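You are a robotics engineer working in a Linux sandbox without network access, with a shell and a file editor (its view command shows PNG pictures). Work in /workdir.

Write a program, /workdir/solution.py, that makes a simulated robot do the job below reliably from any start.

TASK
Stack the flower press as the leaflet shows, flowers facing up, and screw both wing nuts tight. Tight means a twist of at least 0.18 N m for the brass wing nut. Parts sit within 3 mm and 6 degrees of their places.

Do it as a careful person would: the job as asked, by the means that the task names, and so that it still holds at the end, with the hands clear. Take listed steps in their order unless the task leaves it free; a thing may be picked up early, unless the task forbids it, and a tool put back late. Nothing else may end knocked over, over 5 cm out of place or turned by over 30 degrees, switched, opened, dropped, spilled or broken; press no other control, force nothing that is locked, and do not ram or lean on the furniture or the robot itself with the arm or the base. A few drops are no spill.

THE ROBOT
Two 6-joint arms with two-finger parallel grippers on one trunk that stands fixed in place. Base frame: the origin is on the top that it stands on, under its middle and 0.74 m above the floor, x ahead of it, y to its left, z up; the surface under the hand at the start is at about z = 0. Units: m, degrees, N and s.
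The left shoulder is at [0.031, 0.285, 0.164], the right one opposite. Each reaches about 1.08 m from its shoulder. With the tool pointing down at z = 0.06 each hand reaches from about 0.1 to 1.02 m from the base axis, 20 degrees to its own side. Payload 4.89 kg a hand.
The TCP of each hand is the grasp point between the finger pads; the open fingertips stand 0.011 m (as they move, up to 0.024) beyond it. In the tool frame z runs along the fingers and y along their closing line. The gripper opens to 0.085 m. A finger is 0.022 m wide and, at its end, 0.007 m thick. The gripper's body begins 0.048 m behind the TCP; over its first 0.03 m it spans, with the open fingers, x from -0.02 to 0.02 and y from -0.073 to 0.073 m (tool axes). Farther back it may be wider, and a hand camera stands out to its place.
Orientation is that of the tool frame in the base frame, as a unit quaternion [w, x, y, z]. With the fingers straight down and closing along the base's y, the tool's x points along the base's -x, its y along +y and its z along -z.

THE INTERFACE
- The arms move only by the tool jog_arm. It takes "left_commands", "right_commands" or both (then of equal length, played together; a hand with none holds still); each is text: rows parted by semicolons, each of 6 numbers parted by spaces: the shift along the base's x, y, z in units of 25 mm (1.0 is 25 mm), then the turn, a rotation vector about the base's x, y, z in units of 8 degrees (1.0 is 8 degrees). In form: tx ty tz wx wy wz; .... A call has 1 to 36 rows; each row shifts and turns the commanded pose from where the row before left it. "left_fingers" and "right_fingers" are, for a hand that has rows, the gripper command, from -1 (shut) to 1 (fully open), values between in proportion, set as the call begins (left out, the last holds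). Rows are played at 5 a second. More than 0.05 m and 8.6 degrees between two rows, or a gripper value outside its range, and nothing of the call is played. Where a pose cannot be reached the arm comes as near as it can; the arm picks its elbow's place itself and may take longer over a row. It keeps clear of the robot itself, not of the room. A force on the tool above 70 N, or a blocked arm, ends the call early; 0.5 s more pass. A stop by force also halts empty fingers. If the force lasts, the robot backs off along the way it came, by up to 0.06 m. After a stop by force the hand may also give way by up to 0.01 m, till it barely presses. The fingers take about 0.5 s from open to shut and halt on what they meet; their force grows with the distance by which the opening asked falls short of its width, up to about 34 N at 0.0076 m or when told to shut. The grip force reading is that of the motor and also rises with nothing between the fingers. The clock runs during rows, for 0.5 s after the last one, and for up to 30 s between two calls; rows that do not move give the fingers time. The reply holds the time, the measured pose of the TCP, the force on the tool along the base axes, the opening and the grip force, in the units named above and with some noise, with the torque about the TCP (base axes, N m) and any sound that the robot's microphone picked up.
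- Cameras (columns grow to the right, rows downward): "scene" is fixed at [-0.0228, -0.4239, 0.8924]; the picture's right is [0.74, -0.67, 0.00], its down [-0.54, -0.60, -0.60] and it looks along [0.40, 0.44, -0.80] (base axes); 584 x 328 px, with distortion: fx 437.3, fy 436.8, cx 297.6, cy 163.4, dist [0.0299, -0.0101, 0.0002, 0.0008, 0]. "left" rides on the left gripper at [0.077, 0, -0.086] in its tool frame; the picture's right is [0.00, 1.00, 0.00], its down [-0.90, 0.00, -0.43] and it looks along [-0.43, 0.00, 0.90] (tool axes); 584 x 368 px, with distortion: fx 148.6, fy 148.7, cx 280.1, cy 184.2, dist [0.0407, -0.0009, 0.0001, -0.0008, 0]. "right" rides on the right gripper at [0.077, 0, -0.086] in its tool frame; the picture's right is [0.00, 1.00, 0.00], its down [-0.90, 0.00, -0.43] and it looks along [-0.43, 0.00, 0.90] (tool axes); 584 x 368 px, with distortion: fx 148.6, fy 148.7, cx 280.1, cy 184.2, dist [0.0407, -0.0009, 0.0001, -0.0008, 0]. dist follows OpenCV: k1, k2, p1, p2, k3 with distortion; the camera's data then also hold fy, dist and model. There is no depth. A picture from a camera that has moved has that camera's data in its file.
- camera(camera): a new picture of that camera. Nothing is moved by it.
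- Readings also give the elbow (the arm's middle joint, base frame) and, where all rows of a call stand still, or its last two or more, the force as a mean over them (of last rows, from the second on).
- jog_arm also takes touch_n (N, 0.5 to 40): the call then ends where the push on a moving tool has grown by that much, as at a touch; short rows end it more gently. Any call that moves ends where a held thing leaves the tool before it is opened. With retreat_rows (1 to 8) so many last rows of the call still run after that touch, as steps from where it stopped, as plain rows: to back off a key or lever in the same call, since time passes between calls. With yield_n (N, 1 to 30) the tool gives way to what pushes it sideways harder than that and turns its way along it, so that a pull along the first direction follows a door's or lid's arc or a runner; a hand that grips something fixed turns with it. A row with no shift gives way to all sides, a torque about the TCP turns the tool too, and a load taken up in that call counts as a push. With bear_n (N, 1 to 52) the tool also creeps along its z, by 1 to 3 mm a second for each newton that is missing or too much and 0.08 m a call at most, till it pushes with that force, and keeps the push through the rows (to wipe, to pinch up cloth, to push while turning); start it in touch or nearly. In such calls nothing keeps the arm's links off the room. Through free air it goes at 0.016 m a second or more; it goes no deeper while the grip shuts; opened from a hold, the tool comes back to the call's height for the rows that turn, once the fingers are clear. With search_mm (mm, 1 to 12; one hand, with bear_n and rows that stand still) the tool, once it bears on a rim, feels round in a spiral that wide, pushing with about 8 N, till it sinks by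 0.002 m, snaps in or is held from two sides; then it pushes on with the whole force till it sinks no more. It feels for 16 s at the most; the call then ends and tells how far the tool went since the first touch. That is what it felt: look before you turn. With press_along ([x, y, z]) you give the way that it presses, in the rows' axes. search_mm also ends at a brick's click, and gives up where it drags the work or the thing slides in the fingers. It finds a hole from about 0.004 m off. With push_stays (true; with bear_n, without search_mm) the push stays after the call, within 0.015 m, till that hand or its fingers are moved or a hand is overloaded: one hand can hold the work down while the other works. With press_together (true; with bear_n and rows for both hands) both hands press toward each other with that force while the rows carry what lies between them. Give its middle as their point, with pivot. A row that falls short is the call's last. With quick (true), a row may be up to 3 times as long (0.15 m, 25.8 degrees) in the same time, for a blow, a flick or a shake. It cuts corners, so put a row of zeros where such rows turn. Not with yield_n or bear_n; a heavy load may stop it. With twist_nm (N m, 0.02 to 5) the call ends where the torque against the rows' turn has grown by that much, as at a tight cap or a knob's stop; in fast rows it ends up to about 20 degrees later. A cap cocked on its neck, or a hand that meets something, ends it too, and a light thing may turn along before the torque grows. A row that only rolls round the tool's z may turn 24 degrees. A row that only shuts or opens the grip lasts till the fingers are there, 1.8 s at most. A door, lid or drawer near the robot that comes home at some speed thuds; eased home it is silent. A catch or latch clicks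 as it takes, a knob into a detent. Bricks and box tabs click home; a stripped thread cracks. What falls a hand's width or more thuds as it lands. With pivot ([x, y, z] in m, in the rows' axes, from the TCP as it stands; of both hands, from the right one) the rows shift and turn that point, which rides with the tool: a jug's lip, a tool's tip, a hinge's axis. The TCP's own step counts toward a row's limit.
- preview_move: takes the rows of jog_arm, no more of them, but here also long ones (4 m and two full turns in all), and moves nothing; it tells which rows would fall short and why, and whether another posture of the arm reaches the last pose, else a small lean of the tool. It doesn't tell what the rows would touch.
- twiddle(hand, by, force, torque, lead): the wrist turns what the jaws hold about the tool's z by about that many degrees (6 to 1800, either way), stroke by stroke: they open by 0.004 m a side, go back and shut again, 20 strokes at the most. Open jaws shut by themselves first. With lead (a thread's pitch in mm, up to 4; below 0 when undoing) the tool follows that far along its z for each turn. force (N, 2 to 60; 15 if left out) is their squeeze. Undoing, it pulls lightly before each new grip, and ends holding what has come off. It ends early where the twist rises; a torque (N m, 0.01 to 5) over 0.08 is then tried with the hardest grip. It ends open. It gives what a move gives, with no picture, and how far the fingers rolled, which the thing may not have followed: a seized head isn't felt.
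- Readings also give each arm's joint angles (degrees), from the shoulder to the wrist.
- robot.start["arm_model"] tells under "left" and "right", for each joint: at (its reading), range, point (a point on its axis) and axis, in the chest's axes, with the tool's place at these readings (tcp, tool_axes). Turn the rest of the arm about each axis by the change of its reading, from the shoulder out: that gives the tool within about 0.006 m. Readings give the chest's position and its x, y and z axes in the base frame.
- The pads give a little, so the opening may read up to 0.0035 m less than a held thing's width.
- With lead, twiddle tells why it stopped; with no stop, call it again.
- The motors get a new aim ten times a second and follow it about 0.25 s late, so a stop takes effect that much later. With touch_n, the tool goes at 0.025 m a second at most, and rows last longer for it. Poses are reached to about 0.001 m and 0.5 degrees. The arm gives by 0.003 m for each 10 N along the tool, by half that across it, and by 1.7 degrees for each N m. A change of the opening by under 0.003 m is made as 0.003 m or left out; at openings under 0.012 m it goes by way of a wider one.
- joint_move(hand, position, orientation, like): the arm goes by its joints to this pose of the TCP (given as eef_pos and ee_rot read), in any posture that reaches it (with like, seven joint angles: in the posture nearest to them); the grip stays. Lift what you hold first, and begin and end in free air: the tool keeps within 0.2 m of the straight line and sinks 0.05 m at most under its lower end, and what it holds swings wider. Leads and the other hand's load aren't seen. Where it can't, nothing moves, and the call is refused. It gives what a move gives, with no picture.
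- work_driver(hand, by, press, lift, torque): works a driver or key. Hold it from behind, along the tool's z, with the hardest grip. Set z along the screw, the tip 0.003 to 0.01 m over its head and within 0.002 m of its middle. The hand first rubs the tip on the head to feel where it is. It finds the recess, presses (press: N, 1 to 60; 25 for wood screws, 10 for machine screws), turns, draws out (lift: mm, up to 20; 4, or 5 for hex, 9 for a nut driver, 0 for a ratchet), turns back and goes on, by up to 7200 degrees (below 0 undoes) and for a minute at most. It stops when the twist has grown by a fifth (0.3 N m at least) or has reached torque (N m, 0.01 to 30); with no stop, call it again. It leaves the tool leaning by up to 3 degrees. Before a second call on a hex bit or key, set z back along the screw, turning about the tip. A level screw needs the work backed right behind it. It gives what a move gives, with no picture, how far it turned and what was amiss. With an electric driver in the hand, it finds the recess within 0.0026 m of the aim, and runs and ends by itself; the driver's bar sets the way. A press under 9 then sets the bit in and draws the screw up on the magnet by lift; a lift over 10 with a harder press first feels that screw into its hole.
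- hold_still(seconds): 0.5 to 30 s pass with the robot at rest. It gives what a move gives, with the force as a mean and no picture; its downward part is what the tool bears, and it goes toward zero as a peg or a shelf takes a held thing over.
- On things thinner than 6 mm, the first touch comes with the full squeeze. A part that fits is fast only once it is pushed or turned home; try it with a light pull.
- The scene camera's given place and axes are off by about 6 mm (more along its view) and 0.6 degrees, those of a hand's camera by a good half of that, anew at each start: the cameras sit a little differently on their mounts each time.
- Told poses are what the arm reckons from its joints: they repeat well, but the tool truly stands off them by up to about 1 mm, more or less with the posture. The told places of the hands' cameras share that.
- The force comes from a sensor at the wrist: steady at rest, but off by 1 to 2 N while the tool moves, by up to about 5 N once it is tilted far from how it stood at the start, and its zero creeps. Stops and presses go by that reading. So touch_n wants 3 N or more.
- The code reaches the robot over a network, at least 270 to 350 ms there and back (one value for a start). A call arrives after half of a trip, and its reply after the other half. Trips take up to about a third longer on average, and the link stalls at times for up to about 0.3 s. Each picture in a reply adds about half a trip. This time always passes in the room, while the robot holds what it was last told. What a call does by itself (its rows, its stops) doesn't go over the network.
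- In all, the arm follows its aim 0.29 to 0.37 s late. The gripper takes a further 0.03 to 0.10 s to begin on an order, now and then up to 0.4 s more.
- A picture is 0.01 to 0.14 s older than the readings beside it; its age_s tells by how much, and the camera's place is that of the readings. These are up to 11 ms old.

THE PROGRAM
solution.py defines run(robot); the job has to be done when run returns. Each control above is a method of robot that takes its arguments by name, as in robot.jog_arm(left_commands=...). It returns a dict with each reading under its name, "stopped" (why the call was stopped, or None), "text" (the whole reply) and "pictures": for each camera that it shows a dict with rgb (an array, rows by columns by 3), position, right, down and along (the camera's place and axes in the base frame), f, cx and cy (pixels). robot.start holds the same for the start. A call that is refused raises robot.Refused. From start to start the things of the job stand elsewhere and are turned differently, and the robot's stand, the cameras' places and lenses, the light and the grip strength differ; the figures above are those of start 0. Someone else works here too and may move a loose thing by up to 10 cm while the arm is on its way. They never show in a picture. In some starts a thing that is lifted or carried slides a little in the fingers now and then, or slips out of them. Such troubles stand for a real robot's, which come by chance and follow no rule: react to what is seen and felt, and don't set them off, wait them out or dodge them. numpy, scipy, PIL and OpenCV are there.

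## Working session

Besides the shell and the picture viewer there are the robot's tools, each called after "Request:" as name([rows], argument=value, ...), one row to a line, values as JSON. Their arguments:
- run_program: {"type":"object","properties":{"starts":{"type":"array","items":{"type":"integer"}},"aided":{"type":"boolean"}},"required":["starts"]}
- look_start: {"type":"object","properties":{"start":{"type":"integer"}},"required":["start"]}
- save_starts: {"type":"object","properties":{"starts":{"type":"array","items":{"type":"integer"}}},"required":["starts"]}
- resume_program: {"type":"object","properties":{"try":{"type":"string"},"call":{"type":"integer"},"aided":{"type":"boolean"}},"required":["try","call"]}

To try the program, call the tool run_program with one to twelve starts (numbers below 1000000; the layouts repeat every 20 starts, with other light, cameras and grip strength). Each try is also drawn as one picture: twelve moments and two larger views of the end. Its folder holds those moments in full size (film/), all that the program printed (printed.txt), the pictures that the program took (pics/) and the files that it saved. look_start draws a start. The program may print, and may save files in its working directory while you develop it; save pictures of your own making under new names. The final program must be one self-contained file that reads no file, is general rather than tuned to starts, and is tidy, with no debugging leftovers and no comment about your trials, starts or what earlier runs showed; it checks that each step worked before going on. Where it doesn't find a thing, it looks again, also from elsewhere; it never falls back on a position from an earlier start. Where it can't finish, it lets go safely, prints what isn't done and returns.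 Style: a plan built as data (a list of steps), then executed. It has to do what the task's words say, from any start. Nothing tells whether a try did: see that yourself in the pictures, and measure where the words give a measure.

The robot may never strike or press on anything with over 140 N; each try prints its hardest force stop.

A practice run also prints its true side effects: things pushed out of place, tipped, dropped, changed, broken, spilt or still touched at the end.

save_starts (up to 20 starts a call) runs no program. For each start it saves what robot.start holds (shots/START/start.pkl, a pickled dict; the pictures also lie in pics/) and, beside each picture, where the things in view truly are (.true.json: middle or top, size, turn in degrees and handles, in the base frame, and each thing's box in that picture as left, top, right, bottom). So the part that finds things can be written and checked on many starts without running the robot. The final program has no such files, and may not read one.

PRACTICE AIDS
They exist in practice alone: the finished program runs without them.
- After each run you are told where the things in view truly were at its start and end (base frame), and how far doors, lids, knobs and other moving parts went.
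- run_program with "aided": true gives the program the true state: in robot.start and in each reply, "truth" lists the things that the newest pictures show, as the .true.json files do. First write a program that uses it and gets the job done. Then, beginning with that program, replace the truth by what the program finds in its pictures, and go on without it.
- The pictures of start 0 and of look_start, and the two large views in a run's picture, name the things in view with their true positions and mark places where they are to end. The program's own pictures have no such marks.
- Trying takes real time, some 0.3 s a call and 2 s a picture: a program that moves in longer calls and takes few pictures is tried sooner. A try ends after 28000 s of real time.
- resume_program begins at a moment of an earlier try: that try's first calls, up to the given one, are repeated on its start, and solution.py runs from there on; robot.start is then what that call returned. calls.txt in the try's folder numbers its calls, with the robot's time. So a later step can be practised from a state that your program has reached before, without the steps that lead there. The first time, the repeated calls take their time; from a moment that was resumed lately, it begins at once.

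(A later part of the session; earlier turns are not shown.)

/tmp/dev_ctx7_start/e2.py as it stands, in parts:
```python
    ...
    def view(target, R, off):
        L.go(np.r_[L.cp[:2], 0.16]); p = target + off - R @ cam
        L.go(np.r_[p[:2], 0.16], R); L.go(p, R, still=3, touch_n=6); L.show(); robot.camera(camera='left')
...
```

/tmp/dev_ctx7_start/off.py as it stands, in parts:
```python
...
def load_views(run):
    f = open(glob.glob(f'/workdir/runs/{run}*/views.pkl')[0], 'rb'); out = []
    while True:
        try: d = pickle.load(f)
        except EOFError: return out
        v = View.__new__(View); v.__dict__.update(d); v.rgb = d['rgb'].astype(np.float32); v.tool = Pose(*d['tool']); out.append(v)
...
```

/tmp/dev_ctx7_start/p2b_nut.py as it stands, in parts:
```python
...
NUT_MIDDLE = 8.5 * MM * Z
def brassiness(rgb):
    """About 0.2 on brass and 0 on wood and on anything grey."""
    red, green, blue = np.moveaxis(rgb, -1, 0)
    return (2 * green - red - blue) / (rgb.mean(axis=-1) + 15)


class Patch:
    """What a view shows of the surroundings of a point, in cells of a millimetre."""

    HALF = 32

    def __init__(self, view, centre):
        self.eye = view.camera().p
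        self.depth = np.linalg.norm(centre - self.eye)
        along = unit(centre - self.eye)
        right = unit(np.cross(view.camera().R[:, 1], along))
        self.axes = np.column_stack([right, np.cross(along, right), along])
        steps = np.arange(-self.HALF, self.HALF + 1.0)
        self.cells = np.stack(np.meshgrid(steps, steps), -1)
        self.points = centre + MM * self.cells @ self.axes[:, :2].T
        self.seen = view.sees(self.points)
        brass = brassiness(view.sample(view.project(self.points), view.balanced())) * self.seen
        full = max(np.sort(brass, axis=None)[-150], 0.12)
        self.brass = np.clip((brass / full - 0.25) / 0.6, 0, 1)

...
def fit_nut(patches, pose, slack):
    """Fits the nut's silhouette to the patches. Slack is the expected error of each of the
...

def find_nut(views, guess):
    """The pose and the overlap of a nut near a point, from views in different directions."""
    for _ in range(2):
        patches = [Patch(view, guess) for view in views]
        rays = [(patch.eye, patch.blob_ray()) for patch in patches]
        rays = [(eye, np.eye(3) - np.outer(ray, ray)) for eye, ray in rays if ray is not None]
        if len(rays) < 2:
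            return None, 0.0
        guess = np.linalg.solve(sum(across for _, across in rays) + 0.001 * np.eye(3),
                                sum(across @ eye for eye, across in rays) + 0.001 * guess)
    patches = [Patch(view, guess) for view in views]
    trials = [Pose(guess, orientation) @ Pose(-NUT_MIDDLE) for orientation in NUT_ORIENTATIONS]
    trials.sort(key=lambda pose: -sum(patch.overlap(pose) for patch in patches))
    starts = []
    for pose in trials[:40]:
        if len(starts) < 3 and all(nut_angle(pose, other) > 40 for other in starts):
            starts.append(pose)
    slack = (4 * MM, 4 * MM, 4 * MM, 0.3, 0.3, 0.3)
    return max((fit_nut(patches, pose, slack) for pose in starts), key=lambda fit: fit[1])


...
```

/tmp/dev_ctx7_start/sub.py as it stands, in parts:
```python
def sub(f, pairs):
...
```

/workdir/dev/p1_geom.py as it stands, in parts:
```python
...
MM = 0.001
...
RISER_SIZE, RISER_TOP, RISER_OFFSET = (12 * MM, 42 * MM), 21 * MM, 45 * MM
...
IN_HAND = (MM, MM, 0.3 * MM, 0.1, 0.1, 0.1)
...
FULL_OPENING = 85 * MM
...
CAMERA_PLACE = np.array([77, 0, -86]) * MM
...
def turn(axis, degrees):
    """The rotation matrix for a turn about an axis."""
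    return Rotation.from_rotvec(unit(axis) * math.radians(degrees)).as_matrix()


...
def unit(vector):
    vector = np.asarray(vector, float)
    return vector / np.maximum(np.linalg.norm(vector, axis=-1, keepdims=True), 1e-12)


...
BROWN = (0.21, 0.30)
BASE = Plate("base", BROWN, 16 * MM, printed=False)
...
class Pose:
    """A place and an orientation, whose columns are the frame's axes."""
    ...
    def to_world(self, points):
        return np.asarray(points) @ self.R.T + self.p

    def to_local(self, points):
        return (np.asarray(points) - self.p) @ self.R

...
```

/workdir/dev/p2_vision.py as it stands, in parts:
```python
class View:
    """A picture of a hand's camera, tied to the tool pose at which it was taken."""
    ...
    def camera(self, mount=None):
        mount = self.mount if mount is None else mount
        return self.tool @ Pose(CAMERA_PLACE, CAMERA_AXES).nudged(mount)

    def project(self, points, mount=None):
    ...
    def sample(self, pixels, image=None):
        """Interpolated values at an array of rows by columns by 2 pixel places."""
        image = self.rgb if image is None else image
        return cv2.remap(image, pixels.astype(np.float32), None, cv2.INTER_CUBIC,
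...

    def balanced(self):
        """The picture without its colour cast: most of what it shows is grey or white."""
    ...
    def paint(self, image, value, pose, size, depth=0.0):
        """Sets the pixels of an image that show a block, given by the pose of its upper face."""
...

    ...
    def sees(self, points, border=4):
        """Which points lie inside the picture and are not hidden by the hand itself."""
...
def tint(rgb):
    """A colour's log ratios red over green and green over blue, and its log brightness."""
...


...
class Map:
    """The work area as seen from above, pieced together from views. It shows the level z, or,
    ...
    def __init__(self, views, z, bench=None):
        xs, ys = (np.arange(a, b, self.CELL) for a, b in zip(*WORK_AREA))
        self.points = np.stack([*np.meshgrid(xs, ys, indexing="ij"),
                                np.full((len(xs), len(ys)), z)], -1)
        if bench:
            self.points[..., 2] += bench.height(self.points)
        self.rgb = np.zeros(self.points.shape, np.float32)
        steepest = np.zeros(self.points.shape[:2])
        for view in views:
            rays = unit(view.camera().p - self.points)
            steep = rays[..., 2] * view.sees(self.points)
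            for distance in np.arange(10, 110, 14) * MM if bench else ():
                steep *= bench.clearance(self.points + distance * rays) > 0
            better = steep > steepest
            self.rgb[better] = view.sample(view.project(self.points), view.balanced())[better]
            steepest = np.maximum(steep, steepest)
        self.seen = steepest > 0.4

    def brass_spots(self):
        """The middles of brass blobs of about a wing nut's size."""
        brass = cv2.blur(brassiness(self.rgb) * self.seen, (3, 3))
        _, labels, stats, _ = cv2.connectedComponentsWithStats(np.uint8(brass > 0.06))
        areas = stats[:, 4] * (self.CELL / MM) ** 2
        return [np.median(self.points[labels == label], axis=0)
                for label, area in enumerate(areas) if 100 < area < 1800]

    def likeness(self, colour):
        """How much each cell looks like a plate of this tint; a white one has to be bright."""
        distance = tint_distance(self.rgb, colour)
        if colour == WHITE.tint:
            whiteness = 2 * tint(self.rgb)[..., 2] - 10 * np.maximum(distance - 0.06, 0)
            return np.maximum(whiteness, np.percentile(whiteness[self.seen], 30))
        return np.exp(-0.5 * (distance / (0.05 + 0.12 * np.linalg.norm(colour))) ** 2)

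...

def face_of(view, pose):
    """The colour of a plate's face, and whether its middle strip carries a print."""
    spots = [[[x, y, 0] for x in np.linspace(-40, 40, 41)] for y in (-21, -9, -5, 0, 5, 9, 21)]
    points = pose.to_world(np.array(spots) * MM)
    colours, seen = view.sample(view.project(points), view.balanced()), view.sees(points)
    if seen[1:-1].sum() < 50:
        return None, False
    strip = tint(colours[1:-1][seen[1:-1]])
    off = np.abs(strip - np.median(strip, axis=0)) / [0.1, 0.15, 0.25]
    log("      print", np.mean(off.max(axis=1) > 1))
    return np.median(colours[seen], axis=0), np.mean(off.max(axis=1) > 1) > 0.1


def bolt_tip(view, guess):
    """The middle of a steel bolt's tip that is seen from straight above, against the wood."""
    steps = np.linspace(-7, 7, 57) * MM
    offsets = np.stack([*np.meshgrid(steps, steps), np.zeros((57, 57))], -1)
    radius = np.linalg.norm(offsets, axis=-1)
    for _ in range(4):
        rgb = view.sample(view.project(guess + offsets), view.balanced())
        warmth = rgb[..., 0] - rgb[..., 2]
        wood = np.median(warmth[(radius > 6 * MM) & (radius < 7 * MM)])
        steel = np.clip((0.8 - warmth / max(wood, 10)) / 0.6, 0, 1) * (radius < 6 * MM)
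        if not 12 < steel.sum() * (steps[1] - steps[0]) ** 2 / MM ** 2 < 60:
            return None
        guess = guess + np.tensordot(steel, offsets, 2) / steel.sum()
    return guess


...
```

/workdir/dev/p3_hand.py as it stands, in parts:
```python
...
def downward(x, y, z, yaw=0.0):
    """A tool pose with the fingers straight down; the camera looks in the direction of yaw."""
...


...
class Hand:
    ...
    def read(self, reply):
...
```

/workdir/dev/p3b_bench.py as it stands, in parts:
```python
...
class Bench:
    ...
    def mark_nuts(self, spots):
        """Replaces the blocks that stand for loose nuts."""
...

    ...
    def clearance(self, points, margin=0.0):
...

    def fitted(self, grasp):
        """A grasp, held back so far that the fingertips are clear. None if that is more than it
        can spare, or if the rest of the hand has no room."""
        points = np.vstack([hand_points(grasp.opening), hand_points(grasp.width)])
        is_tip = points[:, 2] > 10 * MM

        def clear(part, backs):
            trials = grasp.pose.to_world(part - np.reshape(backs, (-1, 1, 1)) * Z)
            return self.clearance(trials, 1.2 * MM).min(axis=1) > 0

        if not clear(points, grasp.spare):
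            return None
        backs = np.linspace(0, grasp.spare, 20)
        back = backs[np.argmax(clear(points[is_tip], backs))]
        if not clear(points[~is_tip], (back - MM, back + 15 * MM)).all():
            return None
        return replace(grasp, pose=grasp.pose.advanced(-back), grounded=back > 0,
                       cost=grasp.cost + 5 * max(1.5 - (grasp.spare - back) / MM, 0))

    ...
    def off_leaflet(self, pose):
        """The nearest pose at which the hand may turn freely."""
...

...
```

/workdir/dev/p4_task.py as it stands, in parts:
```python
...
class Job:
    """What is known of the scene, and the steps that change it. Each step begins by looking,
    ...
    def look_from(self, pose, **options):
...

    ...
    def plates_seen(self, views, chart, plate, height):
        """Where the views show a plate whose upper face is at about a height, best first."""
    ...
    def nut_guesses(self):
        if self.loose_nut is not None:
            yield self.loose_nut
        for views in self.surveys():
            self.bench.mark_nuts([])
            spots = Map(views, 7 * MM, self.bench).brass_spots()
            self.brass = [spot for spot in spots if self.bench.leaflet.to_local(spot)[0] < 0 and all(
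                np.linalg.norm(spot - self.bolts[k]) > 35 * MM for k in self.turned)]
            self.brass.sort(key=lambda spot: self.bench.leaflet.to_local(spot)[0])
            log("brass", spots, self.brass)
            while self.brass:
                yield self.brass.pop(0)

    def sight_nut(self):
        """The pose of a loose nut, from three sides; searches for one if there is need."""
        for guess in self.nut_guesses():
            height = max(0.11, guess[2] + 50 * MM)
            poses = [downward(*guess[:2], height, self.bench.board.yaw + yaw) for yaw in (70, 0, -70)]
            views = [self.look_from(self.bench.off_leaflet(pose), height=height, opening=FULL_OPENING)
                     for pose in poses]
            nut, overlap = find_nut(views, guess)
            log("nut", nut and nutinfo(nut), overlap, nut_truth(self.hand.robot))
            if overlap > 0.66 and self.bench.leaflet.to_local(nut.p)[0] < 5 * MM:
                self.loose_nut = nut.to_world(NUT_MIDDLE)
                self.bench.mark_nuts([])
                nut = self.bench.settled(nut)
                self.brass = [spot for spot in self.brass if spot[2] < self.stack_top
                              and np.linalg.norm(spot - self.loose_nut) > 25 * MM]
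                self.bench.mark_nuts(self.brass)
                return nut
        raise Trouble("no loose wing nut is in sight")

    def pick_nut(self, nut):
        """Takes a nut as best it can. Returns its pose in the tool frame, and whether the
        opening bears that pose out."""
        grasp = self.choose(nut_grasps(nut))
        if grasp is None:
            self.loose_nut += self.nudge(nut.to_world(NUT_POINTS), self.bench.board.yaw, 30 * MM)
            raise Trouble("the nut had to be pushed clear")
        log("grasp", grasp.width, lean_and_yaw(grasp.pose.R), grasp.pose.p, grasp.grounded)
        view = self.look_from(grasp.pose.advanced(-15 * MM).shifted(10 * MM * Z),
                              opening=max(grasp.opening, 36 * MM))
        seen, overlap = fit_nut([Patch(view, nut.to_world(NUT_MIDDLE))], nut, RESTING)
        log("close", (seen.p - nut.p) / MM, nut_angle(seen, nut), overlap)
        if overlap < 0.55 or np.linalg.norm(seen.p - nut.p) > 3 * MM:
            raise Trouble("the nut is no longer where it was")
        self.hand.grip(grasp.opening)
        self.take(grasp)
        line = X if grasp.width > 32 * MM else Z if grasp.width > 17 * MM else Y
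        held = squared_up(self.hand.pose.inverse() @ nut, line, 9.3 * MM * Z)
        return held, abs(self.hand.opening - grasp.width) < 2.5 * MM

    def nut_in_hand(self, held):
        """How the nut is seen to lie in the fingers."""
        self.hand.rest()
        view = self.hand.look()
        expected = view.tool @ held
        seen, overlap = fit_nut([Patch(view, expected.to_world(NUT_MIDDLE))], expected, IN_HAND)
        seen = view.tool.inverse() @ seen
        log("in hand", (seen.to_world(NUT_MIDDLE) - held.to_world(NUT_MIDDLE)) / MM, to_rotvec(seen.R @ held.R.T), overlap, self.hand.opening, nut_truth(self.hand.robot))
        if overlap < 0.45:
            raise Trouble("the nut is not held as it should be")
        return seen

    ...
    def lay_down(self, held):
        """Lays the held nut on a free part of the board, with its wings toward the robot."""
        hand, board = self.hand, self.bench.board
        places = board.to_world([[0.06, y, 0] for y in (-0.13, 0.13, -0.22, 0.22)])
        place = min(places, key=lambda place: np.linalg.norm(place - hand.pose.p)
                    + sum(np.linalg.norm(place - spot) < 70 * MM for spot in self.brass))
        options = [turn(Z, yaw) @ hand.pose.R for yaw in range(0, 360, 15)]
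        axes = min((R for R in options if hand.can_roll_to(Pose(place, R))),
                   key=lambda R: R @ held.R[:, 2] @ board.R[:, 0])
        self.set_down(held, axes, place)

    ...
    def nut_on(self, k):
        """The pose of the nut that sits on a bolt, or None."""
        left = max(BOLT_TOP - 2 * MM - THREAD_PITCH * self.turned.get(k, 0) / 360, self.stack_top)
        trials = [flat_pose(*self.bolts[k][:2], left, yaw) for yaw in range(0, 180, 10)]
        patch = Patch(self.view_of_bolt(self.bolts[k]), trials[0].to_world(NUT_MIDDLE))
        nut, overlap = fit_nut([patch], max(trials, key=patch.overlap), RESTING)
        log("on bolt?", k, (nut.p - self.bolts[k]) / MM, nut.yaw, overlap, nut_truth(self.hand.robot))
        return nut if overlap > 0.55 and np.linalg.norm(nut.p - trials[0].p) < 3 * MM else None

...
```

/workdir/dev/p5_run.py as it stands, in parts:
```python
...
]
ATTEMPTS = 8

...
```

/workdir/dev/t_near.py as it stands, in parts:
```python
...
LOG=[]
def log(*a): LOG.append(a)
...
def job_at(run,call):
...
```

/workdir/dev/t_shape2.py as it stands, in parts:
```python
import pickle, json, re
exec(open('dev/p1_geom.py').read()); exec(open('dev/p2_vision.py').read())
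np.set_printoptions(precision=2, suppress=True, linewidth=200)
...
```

```bash
cd /workdir
python3 - <<'E'
exec(open('/workdir/dev/sub.py').read())
sub('p2_vision.py',[
(('def face_of(view, pose):','def bolt_tip'),'''def face_of(view, pose):
    """The colour of a plate's face, and whether its middle strip carries a print. Unlike a
    shadow or the wood's grain, a print changes in sharp steps along the plate."""
    spots = [[[x, y, 0] for x in np.linspace(-40, 40, 41)] for y in (-21, -9, -5, 0, 5, 9, 21)]
    points = pose.to_world(np.array(spots) * MM)
    colours, seen = view.sample(view.project(points), view.balanced()), view.sees(points)
    pairs = seen[1:-1, 3:] & seen[1:-1, :-3]
    if pairs.sum() < 50:
        return None, False
    steps = np.abs(tint(colours[1:-1, 3:]) - tint(colours[1:-1, :-3]))[pairs] / [0.1, 0.15, 0.25]
    log("      print", np.mean(steps.max(axis=1) > 1))
    return np.median(colours[seen], axis=0), np.mean(steps.max(axis=1) > 1) > 0.1


'''),
(('    def brass_spots(self):','    def likeness(self, colour)'),'''    def brass_spots(self):
        """The middles of brass blobs of about a wing nut's size, the plainest first."""
        brass = cv2.blur(brassiness(self.rgb) * self.seen, (3, 3))
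        count, labels = cv2.connectedComponents(np.uint8(brass > 0.06))
        blobs = [labels == label for label in range(1, count)]
        blobs = [blob for blob in blobs if 100 < blob.sum() * (self.CELL / MM) ** 2 < 1800]
        blobs.sort(key=lambda blob: -np.sum(brass[blob] ** 2))
        log("   blobs", [np.sum(brass[blob] ** 2) for blob in blobs])
        return [np.median(self.points[blob], axis=0) for blob in blobs]

'''),
('''            for distance in np.arange(10, 110, 14) * MM if bench else ():
                steep *= bench.clearance(self.points + distance * rays) > 0
''','''            if bench:
                steep *= ~bench.hides(self.points, view.camera().p)
'''),
('''            rays = unit(view.camera().p - self.points)
            steep = rays[..., 2] * view.sees(self.points)
''','''            steep = unit(view.camera().p - self.points)[..., 2] * view.sees(self.points)
'''),
])
sub('p2b_nut.py',[
('''    """About 0.2 on brass and 0 on wood and on anything grey."""
    red, green, blue = np.moveaxis(rgb, -1, 0)
''','''    """About 0.2 on brass and 0 on anything grey and on wood, also where its red is clipped."""
    red, green, blue = np.moveaxis(rgb, -1, 0)
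    red = np.where(red > 245, np.maximum(red, green * math.exp(BROWN[0])), red)
'''),
('''    """What a view shows of the surroundings of a point, in cells of a millimetre."""''',
 '''    """What a view shows of the surroundings of a point, in cells of a millimetre. It leaves out
    the bench's taller blocks: these may hide a nut, and the yellow pad's edge looks like brass."""'''),
('def __init__(self, view, centre):','def __init__(self, view, centre, bench):'),
('''        self.seen = view.sees(self.points)
        brass = brassiness(view.sample(view.project(self.points), view.balanced())) * self.seen
''','''        blocked, pixels = np.zeros(view.rgb.shape[:2], np.float32), view.project(self.points)
        for pose, size in bench.blocks.values():
            if pose.p[2] > centre[2] + 14 * MM:
                view.paint(blocked, 1, pose, size, pose.p[2] - centre[2] - 8 * MM)
        self.seen = view.sees(self.points) & (view.sample(pixels, blocked) < 0.1)
        brass = brassiness(view.sample(pixels, view.balanced())) * self.seen
'''),
('def find_nut(views, guess):','def find_nut(views, guess, bench):'),
('''        patches = [Patch(view, guess) for view in views]
        rays''','''        patches = [Patch(view, guess, bench) for view in views]
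        rays'''),
('''    patches = [Patch(view, guess) for view in views]
    trials''','''    patches = [Patch(view, guess, bench) for view in views]
    trials'''),
])
sub('p3b_bench.py',[
('''    def fitted(self, grasp):''','''    def hides(self, points, eye):
        """Which points cannot be seen from a place."""
        rays = unit(eye - points)
        return np.any([self.clearance(points + distance * rays) < 0
                       for distance in np.arange(10, 110, 14) * MM], axis=0)

    def fitted(self, grasp):'''),
])
sub('p4_task.py',[
('''            self.brass.sort(key=lambda spot: self.bench.leaflet.to_local(spot)[0])
''',''),
(('    def sight_nut(self):','            log("nut", nut and'),'''    def views_of_nut(self, place):
        """Three views of a place, from the sides on which least is in the way."""
        bench, height = self.bench, max(0.11, place[2] + 50 * MM)
        around = place + [15 * MM * turn(Z, angle)[0] for angle in range(0, 360, 30)]
        poses = [bench.off_leaflet(downward(*place[:2], height, bench.board.yaw + yaw))
                 for yaw in (70, 0, -70, 115, 165, -105)]
        poses = sorted(filter(self.hand.can_roll_to, poses),
                       key=lambda pose: bench.hides(around, pose.to_world(CAMERA_PLACE)).sum() // 2)
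        return [self.look_from(pose, height=height, opening=FULL_OPENING) for pose in poses[:3]]

    def sight_nut(self):
        """The pose of a loose nut; searches for one if there is need."""
        for guess in self.nut_guesses():
            nut, overlap = find_nut(self.views_of_nut(guess), guess, self.bench)
'''),
('[Patch(view, nut.to_world(NUT_MIDDLE))]','[Patch(view, nut.to_world(NUT_MIDDLE), self.bench)]'),
('''        seen, overlap = fit_nut([Patch(view, expected.to_world(NUT_MIDDLE))], expected, IN_HAND)
''','''        patch = Patch(view, expected.to_world(NUT_MIDDLE), self.bench)
        seen, overlap = fit_nut([patch], expected, IN_HAND)
'''),
('trials[0].to_world(NUT_MIDDLE))','trials[0].to_world(NUT_MIDDLE), self.bench)'),
('''        """Lays the held nut on a free part of the board, with its wings toward the robot."""
        hand, board = self.hand, self.bench.board
''','''        """Lays the held nut on a free part of the board, with its wings toward the robot.
        One that would stand on its wings is leaned so that it topples."""
        hand, board, nut = self.hand, self.bench.board, self.hand.pose @ held
        leans = (-20, 20) if nut.tilt > 150 else (0,)
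        axes = min((turn(nut.R[:, 0], lean) @ hand.pose.R for lean in leans), key=lambda R: R[2, 2])
'''),
('options = [turn(Z, yaw) @ hand.pose.R for yaw','options = [turn(Z, yaw) @ axes for yaw'),
])
sub('p5_run.py',[('ATTEMPTS = 8','ATTEMPTS = 12')])
E
cat dev/t_first.py; cat > dev/t_brass.py <<'E'
exec(open('/workdir/dev/t_near.py').read())
for run in sys.argv[1].split(','):
    V=load_views(run)
    calls=[int(l.split()[0][1:]) for l in open(glob.glob(f'/workdir/runs/{run}*/dev_log.txt')[0]) if ' brass ' in l][:3]
    for c in calls:
        j=job_at(run,c); vs=[v for v in V if v.call<=c][-3:]; j.bench.mark_nuts([]); LOG.clear()
        spots=Map(vs,7*MM,j.bench).brass_spots(); st=LOG[-1][1]
        tr=[np.array(t['centre']) for v in vs for t in v.truth if 'nut' in t['name']]
        out=[]
        for s,w in zip(spots,st):
            if j.bench.leaflet.to_local(s)[0]<0 and all(np.linalg.norm(s-j.bolts[k])>35*MM for k in j.turned):
                d=min(np.linalg.norm(s-t) for t in tr)*1000
                out.append('%s%.1f(%.0f)'%('' if d<20 else 'FALSE%s'%s,w,d))
        print(run,c,len(j.turned),out)
E
python3 dev/t_brass.py $(ls runs | grep -E '^020' | tr '\n' ',' | sed 's/,$//')
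```

```text
exec(open('/workdir/dev/off.py').read())
class R0: start=pickle.load(open('/workdir/shots/0/start.pkl','rb'))
L=[]
def log(*a): L.append(a)
for run in sys.argv[1:]:
    V=load_views(run)[:3]
    for v in V: v.mount=np.zeros(6)
    j=Job(R0); chart=Map(V,RISER_TOP+8*MM); out=[]
    for plate in (BASE,*LAYERS):
        h=(BOARD_TOP if plate is BASE else RISER_TOP)+plate.thickness; L.clear()
        seen=j.plates_seen(V,chart,plate,h)
        if plate is BASE and seen: j.bench=Bench(seen[0])
        k=next((i for i,a in enumerate(L) if 'cand' in a[0] and seen and a[2] is seen[0]),None)
        out.append('%s n%d '%(plate.name[:4],len(seen))+('sh%.2f pr%.2f d%.2f'%(L[k][3],L[k+1][1],tint_distance(L[k+2][2],plate.tint)) if seen else 'MISSING'))
    print(run[-7:],' | '.join(out))
020_start100 408 0 ['4.8(3)', '3.1(4)']
020_start100 461 0 ['3.4(4)', '3.2(2)']
020_start100 545 0 ['3.3(4)', '3.1(4)']
020_start101 464 0 ['4.4(2)', '2.6(3)']
020_start101 517 0 ['3.0(3)', '2.4(3)']
020_start101 683 1 ['2.2(3)']
020_start102 402 0 ['2.7(3)', '2.6(1)']
020_start102 576 1 ['2.7(1)']
020_start102 659 1 ['2.4(4)']
020_start103 696 0 ['3.5(3)', '3.5(1)']
020_start103 748 0 ['5.4(1)', '2.4(3)']
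020_start103 896 1 ['5.2(2)']
020_start104 512 0 ['4.5(3)', '3.6(1)']
020_start104 565 0 ['3.4(1)', '0.6(6)']
020_start104 730 0 ['3.5(3)', '3.3(1)']
020_start105 616 0 ['3.5(0)', '3.1(3)']
020_start105 666 0 ['5.0(1)', '3.7(2)']
020_start105 839 1 ['3.6(3)']
020_start106 551 0 ['3.2(3)', '1.5(5)', 'FALSE[0.25 0.15 0.08]0.2(260)']
020_start106 767 1 ['1.3(6)', 'FALSE[0.25 0.15 0.08]0.1(137)']
020_start107 410 0 ['3.2(3)', '2.1(3)']
020_start107 472 0 ['3.8(4)', '3.4(1)']
020_start107 663 1 ['3.4(3)']
020_start108 613 0 ['4.2(4)', '2.2(5)']
020_start108 779 1 ['2.3(5)']
020_start109 504 0 ['6.9(4)', '3.3(4)']
020_start109 551 0 ['6.5(4)', '3.9(5)']
020_start109 598 0 ['6.2(6)', '3.4(5)']
020_start110 533 0 ['4.2(5)', '2.4(3)']
020_start110 586 0 ['4.7(7)', '2.4(3)']
020_start110 782 1 ['3.9(7)']
020_start111 335 0 ['4.7(3)', '3.1(2)']
020_start111 388 0 ['3.3(2)', '2.8(3)']
020_start111 767 0 ['3.3(2)', '2.8(2)']
```

```bash
cd /workdir && (python3 dev/t_first.py $(ls runs | grep -E '^(020|016)' ) > /tmp/f1.txt &  python3 dev/t_first.py $(ls runs | grep -E '^(014|013|019)') > /tmp/f2.txt; wait); cat /tmp/f1.txt /tmp/f2.txt | cut -c1-230
```

```text
start41 base n1 sh0.72 pr0.00 d0.07 | yell n1 sh1.00 pr0.35 d0.01 | pink n1 sh1.00 pr0.37 d0.05 | blue n1 sh1.00 pr0.27 d0.01 | whit n1 sh1.00 pr0.00 d0.00 | wood n1 sh1.00 pr0.27 d0.02
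start42 base n2 sh0.91 pr0.00 d0.03 | yell n1 sh1.00 pr0.34 d0.05 | pink n1 sh1.00 pr0.39 d0.02 | blue n1 sh1.00 pr0.36 d0.05 | whit n1 sh1.00 pr0.00 d0.04 | wood n1 sh0.92 pr0.36 d0.02
start46 base n2 sh0.79 pr0.00 d0.10 | yell n1 sh1.00 pr0.33 d0.06 | pink n1 sh1.00 pr0.39 d0.04 | blue n1 sh1.00 pr0.37 d0.04 | whit n1 sh1.00 pr0.00 d0.05 | wood n1 sh1.00 pr0.33 d0.04
start48 base n1 sh0.81 pr0.00 d0.08 | yell n1 sh1.00 pr0.34 d0.02 | pink n1 sh1.00 pr0.40 d0.04 | blue n1 sh1.00 pr0.36 d0.02 | whit n1 sh1.00 pr0.00 d0.05 | wood n1 sh1.00 pr0.32 d0.02
start50 base n2 sh0.95 pr0.00 d0.05 | yell n1 sh1.00 pr0.35 d0.05 | pink n1 sh1.00 pr0.38 d0.02 | blue n1 sh1.00 pr0.38 d0.05 | whit n1 sh1.00 pr0.00 d0.04 | wood n1 sh0.98 pr0.36 d0.03
start55 base n2 sh0.93 pr0.00 d0.09 | yell n1 sh1.00 pr0.32 d0.06 | pink n1 sh1.00 pr0.38 d0.03 | blue n1 sh1.00 pr0.27 d0.01 | whit n1 sh1.00 pr0.00 d0.05 | wood n1 sh1.00 pr0.27 d0.03
start61 base n1 sh0.78 pr0.00 d0.07 | yell n1 sh1.00 pr0.33 d0.03 | pink n1 sh1.00 pr0.41 d0.03 | blue n1 sh1.00 pr0.33 d0.03 | whit n1 sh1.00 pr0.00 d0.05 | wood n1 sh1.00 pr0.29 d0.03
start62 base n2 sh0.85 pr0.00 d0.03 | yell n1 sh1.00 pr0.34 d0.04 | pink n1 sh1.00 pr0.39 d0.03 | blue n1 sh1.00 pr0.33 d0.06 | whit n1 sh1.00 pr0.00 d0.04 | wood n1 sh1.00 pr0.28 d0.01
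start65 base n1 sh0.77 pr0.00 d0.07 | yell n1 sh1.00 pr0.35 d0.03 | pink n1 sh1.00 pr0.38 d0.05 | blue n1 sh1.00 pr0.27 d0.04 | whit n1 sh1.00 pr0.00 d0.05 | wood n1 sh1.00 pr0.29 d0.04
start66 base n1 sh0.70 pr0.00 d0.11 | yell n1 sh1.00 pr0.32 d0.07 | pink n1 sh1.00 pr0.38 d0.04 | blue n1 sh1.00 pr0.28 d0.04 | whit n1 sh1.00 pr0.00 d0.05 | wood n1 sh1.00 pr0.31 d0.05
start68 base n1 sh0.77 pr0.00 d0.08 | yell n1 sh1.00 pr0.34 d0.04 | pink n1 sh1.00 pr0.36 d0.04 | blue n1 sh1.00 pr0.29 d0.01 | whit n1 sh1.00 pr0.00 d0.03 | wood n1 sh1.00 pr0.26 d0.03
start72 base n1 sh0.83 pr0.00 d0.05 | yell n1 sh1.00 pr0.34 d0.05 | pink n1 sh1.00 pr0.41 d0.04 | blue n1 sh1.00 pr0.34 d0.06 | whit n1 sh1.00 pr0.00 d0.05 | wood n1 sh1.00 pr0.34 d0.04
tart100 base n2 sh0.75 pr0.00 d0.08 | yell n1 sh1.00 pr0.34 d0.05 | pink n1 sh1.00 pr0.39 d0.03 | blue n1 sh1.00 pr0.35 d0.04 | whit n1 sh1.00 pr0.00 d0.05 | wood n1 sh1.00 pr0.32 d0.02
tart101 base n1 sh0.76 pr0.00 d0.08 | yell n1 sh1.00 pr0.34 d0.04 | pink n1 sh1.00 pr0.38 d0.04 | blue n1 sh1.00 pr0.33 d0.03 | whit n1 sh1.00 pr0.00 d0.05 | wood n1 sh1.00 pr0.33 d0.03
tart102 base n2 sh0.94 pr0.00 d0.06 | yell n1 sh1.00 pr0.32 d0.06 | pink n1 sh1.00 pr0.38 d0.03 | blue n1 sh1.00 pr0.31 d0.05 | whit n1 sh1.00 pr0.00 d0.05 | wood n1 sh1.00 pr0.29 d0.02
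tart103 base n1 sh0.86 pr0.00 d0.09 | yell n1 sh1.00 pr0.33 d0.04 | pink n1 sh1.00 pr0.37 d0.04 | blue n1 sh1.00 pr0.32 d0.04 | whit n1 sh1.00 pr0.00 d0.05 | wood n1 sh1.00 pr0.28 d0.03
tart104 base n2 sh0.79 pr0.00 d0.08 | yell n1 sh1.00 pr0.34 d0.02 | pink n1 sh1.00 pr0.41 d0.04 | blue n1 sh1.00 pr0.35 d0.03 | whit n1 sh1.00 pr0.00 d0.05 | wood n1 sh1.00 pr0.35 d0.03
tart105 base n1 sh0.80 pr0.00 d0.08 | yell n1 sh1.00 pr0.36 d0.05 | pink n1 sh1.00 pr0.39 d0.04 | blue n1 sh1.00 pr0.32 d0.05 | whit n1 sh1.00 pr0.00 d0.05 | wood n1 sh1.00 pr0.32 d0.04
tart106 base n1 sh0.73 pr0.00 d0.06 | yell n1 sh1.00 pr0.25 d0.04 | pink n1 sh1.00 pr0.38 d0.04 | blue n1 sh1.00 pr0.24 d0.01 | whit n1 sh1.00 pr0.00 d0.00 | wood n1 sh1.00 pr0.26 d0.01
tart107 base n1 sh0.70 pr0.00 d0.07 | yell n1 sh1.00 pr0.32 d0.02 | pink n1 sh1.00 pr0.40 d0.04 | blue n1 sh1.00 pr0.30 d0.02 | whit n1 sh1.00 pr0.00 d0.05 | wood n1 sh1.00 pr0.36 d0.03
tart108 base n2 sh0.79 pr0.00 d0.06 | yell n1 sh1.00 pr0.33 d0.01 | pink n1 sh1.00 pr0.38 d0.04 | blue n1 sh1.00 pr0.32 d0.02 | whit n1 sh1.00 pr0.00 d0.01 | wood n1 sh1.00 pr0.30 d0.01
tart109 base n1 sh0.81 pr0.00 d0.10 | yell n1 sh1.00 pr0.29 d0.10 | pink n1 sh0.76 pr0.42 d0.02 | blue n1 sh1.00 pr0.36 d0.01 | whit n1 sh1.00 pr0.00 d0.00 | wood n1 sh1.00 pr0.34 d0.05
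tart110 base n2 sh0.90 pr0.00 d0.03 | yell n1 sh1.00 pr0.34 d0.05 | pink n1 sh1.00 pr0.37 d0.03 | blue n1 sh1.00 pr0.35 d0.06 | whit n1 sh1.00 pr0.00 d0.04 | wood n1 sh1.00 pr0.32 d0.02
tart111 base n2 sh0.81 pr0.00 d0.06 | yell n1 sh1.00 pr0.36 d0.02 | pink n1 sh1.00 pr0.40 d0.05 | blue n1 sh1.00 pr0.35 d0.05 | whit n1 sh1.00 pr0.00 d0.05 | wood n1 sh1.00 pr0.34 d0.03
start20 base n2 sh0.76 pr0.00 d0.08 | yell n1 sh1.00 pr0.33 d0.05 | pink n1 sh1.00 pr0.41 d0.04 | blue n1 sh1.00 pr0.33 d0.05 | whit n1 sh1.00 pr0.00 d0.04 | wood n1 sh1.00 pr0.34 d0.02
start25 base n2 sh0.79 pr0.00 d0.07 | yell n1 sh1.00 pr0.33 d0.02 | pink n1 sh1.00 pr0.38 d0.04 | blue n1 sh1.00 pr0.29 d0.03 | whit n1 sh1.00 pr0.00 d0.05 | wood n1 sh1.00 pr0.30 d0.02
start27 base n2 sh0.76 pr0.00 d0.08 | yell n1 sh1.00 pr0.35 d0.04 | pink n1 sh1.00 pr0.39 d0.04 | blue n1 sh1.00 pr0.33 d0.03 | whit n1 sh1.00 pr0.00 d0.05 | wood n1 sh1.00 pr0.31 d0.03
start29 base n1 sh0.69 pr0.00 d0.06 | yell n1 sh1.00 pr0.36 d0.01 | pink n1 sh1.00 pr0.39 d0.04 | blue n1 sh1.00 pr0.37 d0.03 | whit n1 sh1.00 pr0.00 d0.05 | wood n1 sh1.00 pr0.35 d0.03
start32 base n1 sh0.86 pr0.00 d0.06 | yell n1 sh1.00 pr0.33 d0.05 | pink n1 sh1.00 pr0.40 d0.04 | blue n1 sh1.00 pr0.29 d0.05 | whit n1 sh1.00 pr0.00 d0.05 | wood n1 sh1.00 pr0.31 d0.03
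start34 base n2 sh0.73 pr0.00 d0.09 | yell n1 sh1.00 pr0.34 d0.02 | pink n1 sh1.00 pr0.41 d0.04 | blue n1 sh1.00 pr0.34 d0.04 | whit n1 sh1.00 pr0.00 d0.05 | wood n1 sh1.00 pr0.32 d0.04
start36 base n1 sh0.78 pr0.00 d0.08 | yell n1 sh1.00 pr0.27 d0.11 | pink n1 sh1.00 pr0.40 d0.05 | blue n1 sh1.00 pr0.28 d0.02 | whit n2 sh1.00 pr0.00 d0.00 | wood n1 sh1.00 pr0.33 d0.00
start39 base n1 sh0.76 pr0.00 d0.06 | yell n1 sh1.00 pr0.34 d0.04 | pink n1 sh1.00 pr0.38 d0.04 | blue n1 sh1.00 pr0.26 d0.05 | whit n1 sh1.00 pr0.00 d0.06 | wood n1 sh1.00 pr0.26 d0.02
start40 base n2 sh0.65 pr0.00 d0.10 | yell n1 sh1.00 pr0.34 d0.06 | pink n1 sh1.00 pr0.39 d0.04 | blue n1 sh1.00 pr0.26 d0.05 | whit n1 sh1.00 pr0.00 d0.05 | wood n1 sh1.00 pr0.28 d0.02
start41 base n1 sh0.77 pr0.00 d0.07 | yell n1 sh1.00 pr0.33 d0.01 | pink n1 sh1.00 pr0.38 d0.05 | blue n1 sh1.00 pr0.28 d0.00 | whit n1 sh1.00 pr0.00 d0.00 | wood n1 sh1.00 pr0.26 d0.02
start42 base n2 sh0.91 pr0.00 d0.03 | yell n1 sh1.00 pr0.34 d0.05 | pink n1 sh1.00 pr0.39 d0.02 | blue n1 sh1.00 pr0.36 d0.05 | whit n1 sh1.00 pr0.00 d0.04 | wood n1 sh0.90 pr0.36 d0.02
start43 base n2 sh0.76 pr0.00 d0.08 | yell n1 sh1.00 pr0.34 d0.03 | pink n1 sh1.00 pr0.39 d0.04 | blue n1 sh1.00 pr0.33 d0.03 | whit n1 sh1.00 pr0.00 d0.05 | wood n1 sh1.00 pr0.31 d0.03
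start46 base n2 sh0.72 pr0.00 d0.11 | yell n1 sh1.00 pr0.35 d0.06 | pink n1 sh1.00 pr0.41 d0.04 | blue n1 sh1.00 pr0.36 d0.04 | whit n1 sh1.00 pr0.00 d0.05 | wood n1 sh1.00 pr0.33 d0.03
start48 base n1 sh0.76 pr0.00 d0.08 | yell n1 sh1.00 pr0.35 d0.02 | pink n1 sh1.00 pr0.40 d0.04 | blue n1 sh1.00 pr0.35 d0.03 | whit n1 sh1.00 pr0.00 d0.05 | wood n1 sh1.00 pr0.33 d0.02
start50 base n2 sh0.93 pr0.00 d0.06 | yell n1 sh1.00 pr0.35 d0.05 | pink n1 sh1.00 pr0.39 d0.02 | blue n1 sh1.00 pr0.36 d0.05 | whit n1 sh1.00 pr0.00 d0.04 | wood n1 sh1.00 pr0.37 d0.03
start51 base n2 sh0.82 pr0.00 d0.06 | yell n1 sh1.00 pr0.35 d0.01 | pink n1 sh1.00 pr0.40 d0.04 | blue n1 sh1.00 pr0.33 d0.02 | whit n1 sh1.00 pr0.00 d0.04 | wood n1 sh1.00 pr0.32 d0.04
start53 base n1 sh0.74 pr0.00 d0.08 | yell n1 sh1.00 pr0.34 d0.03 | pink n1 sh1.00 pr0.38 d0.04 | blue n1 sh1.00 pr0.35 d0.02 | whit n1 sh1.00 pr0.00 d0.04 | wood n1 sh1.00 pr0.32 d0.04
start55 base n2 sh0.90 pr0.00 d0.09 | yell n1 sh1.00 pr0.31 d0.07 | pink n1 sh1.00 pr0.36 d0.03 | blue n1 sh1.00 pr0.25 d0.01 | whit n1 sh1.00 pr0.00 d0.05 | wood n1 sh1.00 pr0.30 d0.04
start57 base n1 sh0.88 pr0.00 d0.05 | yell n1 sh1.00 pr0.33 d0.08 | pink n1 sh1.00 pr0.38 d0.04 | blue n1 sh1.00 pr0.29 d0.03 | whit n1 sh1.00 pr0.00 d0.04 | wood n1 sh0.98 pr0.34 d0.03
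start58 base n2 sh0.71 pr0.00 d0.08 | yell n1 sh1.00 pr0.34 d0.03 | pink n1 sh1.00 pr0.36 d0.04 | blue n1 sh1.00 pr0.29 d0.06 | whit n1 sh1.00 pr0.00 d0.05 | wood n1 sh1.00 pr0.27 d0.02
start80 base n2 sh0.72 pr0.00 d0.08 | yell n1 sh1.00 pr0.33 d0.07 | pink n1 sh1.00 pr0.38 d0.04 | blue n1 sh1.00 pr0.32 d0.05 | whit n1 sh1.00 pr0.00 d0.05 | wood n1 sh1.00 pr0.29 d0.03
start81 base n1 sh0.76 pr0.00 d0.07 | yell n1 sh1.00 pr0.33 d0.03 | pink n1 sh1.00 pr0.38 d0.03 | blue n1 sh1.00 pr0.28 d0.01 | whit n1 sh1.00 pr0.00 d0.00 | wood n1 sh1.00 pr0.27 d0.04
start82 base n2 sh0.87 pr0.00 d0.04 | yell n1 sh1.00 pr0.33 d0.06 | pink n1 sh1.00 pr0.40 d0.02 | blue n1 sh1.00 pr0.36 d0.05 | whit n1 sh1.00 pr0.00 d0.04 | wood n1 sh1.00 pr0.37 d0.01
start83 base n1 sh0.72 pr0.00 d0.06 | yell n1 sh1.00 pr0.34 d0.01 | pink n1 sh1.00 pr0.41 d0.04 | blue n1 sh1.00 pr0.35 d0.03 | whit n1 sh1.00 pr0.00 d0.05 | wood n1 sh1.00 pr0.34 d0.03
start84 base n2 sh0.86 pr0.00 d0.08 | yell n1 sh1.00 pr0.34 d0.05 | pink n1 sh1.00 pr0.39 d0.04 | blue n1 sh1.00 pr0.37 d0.05 | whit n1 sh0.99 pr0.00 d0.05 | wood n1 sh1.00 pr0.32 d0.03
start85 base n1 sh0.75 pr0.00 d0.07 | yell n1 sh1.00 pr0.34 d0.02 | pink n1 sh1.00 pr0.39 d0.04 | blue n1 sh1.00 pr0.34 d0.02 | whit n1 sh1.00 pr0.00 d0.04 | wood n1 sh1.00 pr0.31 d0.01
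start86 base n1 sh0.79 pr0.00 d0.07 | yell n1 sh1.00 pr0.34 d0.04 | pink n1 sh1.00 pr0.39 d0.04 | blue n1 sh1.00 pr0.33 d0.03 | whit n1 sh0.64 pr0.00 d0.05 | wood n1 sh1.00 pr0.33 d0.01
start87 base n1 sh0.76 pr0.00 d0.07 | yell n1 sh1.00 pr0.34 d0.03 | pink n1 sh1.00 pr0.39 d0.05 | blue n1 sh1.00 pr0.36 d0.05 | whit n1 sh1.00 pr0.00 d0.06 | wood n1 sh1.00 pr0.32 d0.03
start89 base n1 sh0.78 pr0.00 d0.07 | yell n1 sh1.00 pr0.33 d0.02 | pink n1 sh1.00 pr0.39 d0.03 | blue n1 sh1.00 pr0.34 d0.03 | whit n1 sh1.00 pr0.00 d0.05 | wood n1 sh1.00 pr0.32 d0.03
start90 base n2 sh0.86 pr0.00 d0.02 | yell n1 sh1.00 pr0.33 d0.02 | pink n1 sh1.00 pr0.36 d0.04 | blue n1 sh1.00 pr0.27 d0.07 | whit n1 sh1.00 pr0.00 d0.04 | wood n1 sh1.00 pr0.28 d0.02
start91 base n1 sh0.72 pr0.00 d0.09 | yell n1 sh1.00 pr0.33 d0.04 | pink n1 sh1.00 pr0.39 d0.04 | blue n1 sh1.00 pr0.36 d0.02 | whit n1 sh1.00 pr0.00 d0.04 | wood n1 sh1.00 pr0.33 d0.03
start92 base n1 sh0.91 pr0.00 d0.04 | yell n1 sh1.00 pr0.35 d0.03 | pink n1 sh1.00 pr0.39 d0.03 | blue n1 sh1.00 pr0.36 d0.05 | whit n1 sh1.00 pr0.00 d0.05 | wood n1 sh1.00 pr0.37 d0.04
```

```bash
cd /workdir && cat > /tmp/c.py <<'E'
exec(open('/workdir/dev/off.py').read())
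class R0: start=pickle.load(open('/workdir/shots/0/start.pkl','rb'))
L=[]
def log(*a): L.append(a)
def first3(run):
    f = open(glob.glob(f'/workdir/runs/{run}*/views.pkl')[0], 'rb'); out=[]
    for _ in range(3):
        d=pickle.load(f); v = View.__new__(View); v.__dict__.update(d); v.rgb = d['rgb'].astype(np.float32); v.tool = Pose(*d['tool']); v.mount=np.zeros(6); out.append(v)
    return out
for run in sys.argv[1:]:
    V=first3(run); j=Job(R0); chart=Map(V,RISER_TOP+8*MM); L.clear()
    seen=j.plates_seen(V,chart,BASE,0.027)
    if len(seen)>1: print(run[-7:],[(np.round(a[2].p*1000),round(a[2].yaw),round(a[3],2)) for s in seen for a in L if 'cand' in a[0] and a[2] is s])
E
python3 /tmp/c.py $(ls runs | grep -E '^(020|016|014|019|013)' ) | sed 's/array//g; s/np.float64//g'
```

```text
start20 [(([265.,  39.,  22.]), 90, (0.76)), (([550., 142.,  27.]), 64, (0.6))]
start25 [(([266.,  90.,  22.]), 90, (0.79)), (([552., 205.,  28.]), 66, (0.41))]
start27 [(([264.,  93.,  24.]), 90, (0.76)), (([554., 209.,  18.]), 61, (0.41))]
start34 [(([261.,  89.,  22.]), 90, (0.73)), (([525., 188.,  28.]), 67, (0.46))]
start40 [(([262.,  40.,  26.]), 90, (0.65)), (([539., 128.,  27.]), 64, (0.6))]
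start42 [(([315., -11.,  26.]), 90, (0.91)), (([607., 114.,  29.]), 66, (0.64))]
start43 [(([266.,  90.,  16.]), 90, (0.76)), (([523., 149.,  27.]), 68, (0.5))]
start46 [(([263.,  90.,  26.]), 90, (0.72)), (([550., 174.,  12.]), 67, (0.41))]
start50 [(([313., -11.,  21.]), 90, (0.93)), (([600., 112.,  28.]), 66, (0.71))]
start51 [(([268.,  89.,  25.]), 90, (0.82)), (([557., 197.,  30.]), 62, (0.43))]
start55 [(([317.,  87.,  24.]), 90, (0.9)), (([607., 259.,  27.]), 64, (0.56))]
start58 [(([267.,  88.,  24.]), 90, (0.71)), (([553., 188.,  28.]), 62, (0.43))]
start42 [(([315., -11.,  26.]), 90, (0.91)), (([607., 114.,  29.]), 66, (0.64))]
start46 [(([263.,  90.,  22.]), 90, (0.79)), (([549., 203.,  23.]), 65, (0.44))]
start50 [(([313., -11.,  19.]), 90, (0.95)), (([600., 112.,  28.]), 66, (0.69))]
start55 [(([318.,  88.,  23.]), 90, (0.93)), (([607., 259.,  27.]), 64, (0.57))]
start62 [(([310., -10.,  24.]), 90, (0.85)), (([589.,  87.,  28.]), 66, (0.54))]
start80 [(([264.,  40.,  23.]), 90, (0.72)), (([539., 128.,  27.]), 65, (0.53))]
start82 [(([311., -11.,  22.]), 90, (0.87)), (([598., 111.,  28.]), 66, (0.73))]
start84 [(([266.,  88.,  21.]), 90, (0.86)), (([548., 250.,  24.]), 62, (0.51))]
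start90 [(([312., -11.,  29.]), 90, (0.86)), (([594.,  88.,  29.]), 66, (0.53))]
tart100 [(([265.,  39.,  20.]), 90, (0.75)), (([537., 128.,  27.]), 65, (0.6))]
tart102 [(([312., -11.,  21.]), 90, (0.94)), (([598., 114.,  29.]), 66, (0.74))]
tart104 [(([265.,  90.,  24.]), 90, (0.79)), (([545., 258.,  32.]), 63, (0.47))]
tart108 [(([266.,  87.,  18.]), 90, (0.79)), (([562., 194.,  15.]), 63, (0.43))]
tart110 [(([312.,  -7.,  30.]), 90, (0.9)), (([596.,  90.,  29.]), 66, (0.55))]
tart111 [(([268.,  85.,  19.]), 90, (0.81)), (([540., 190.,  33.]), 66, (0.48))]
```

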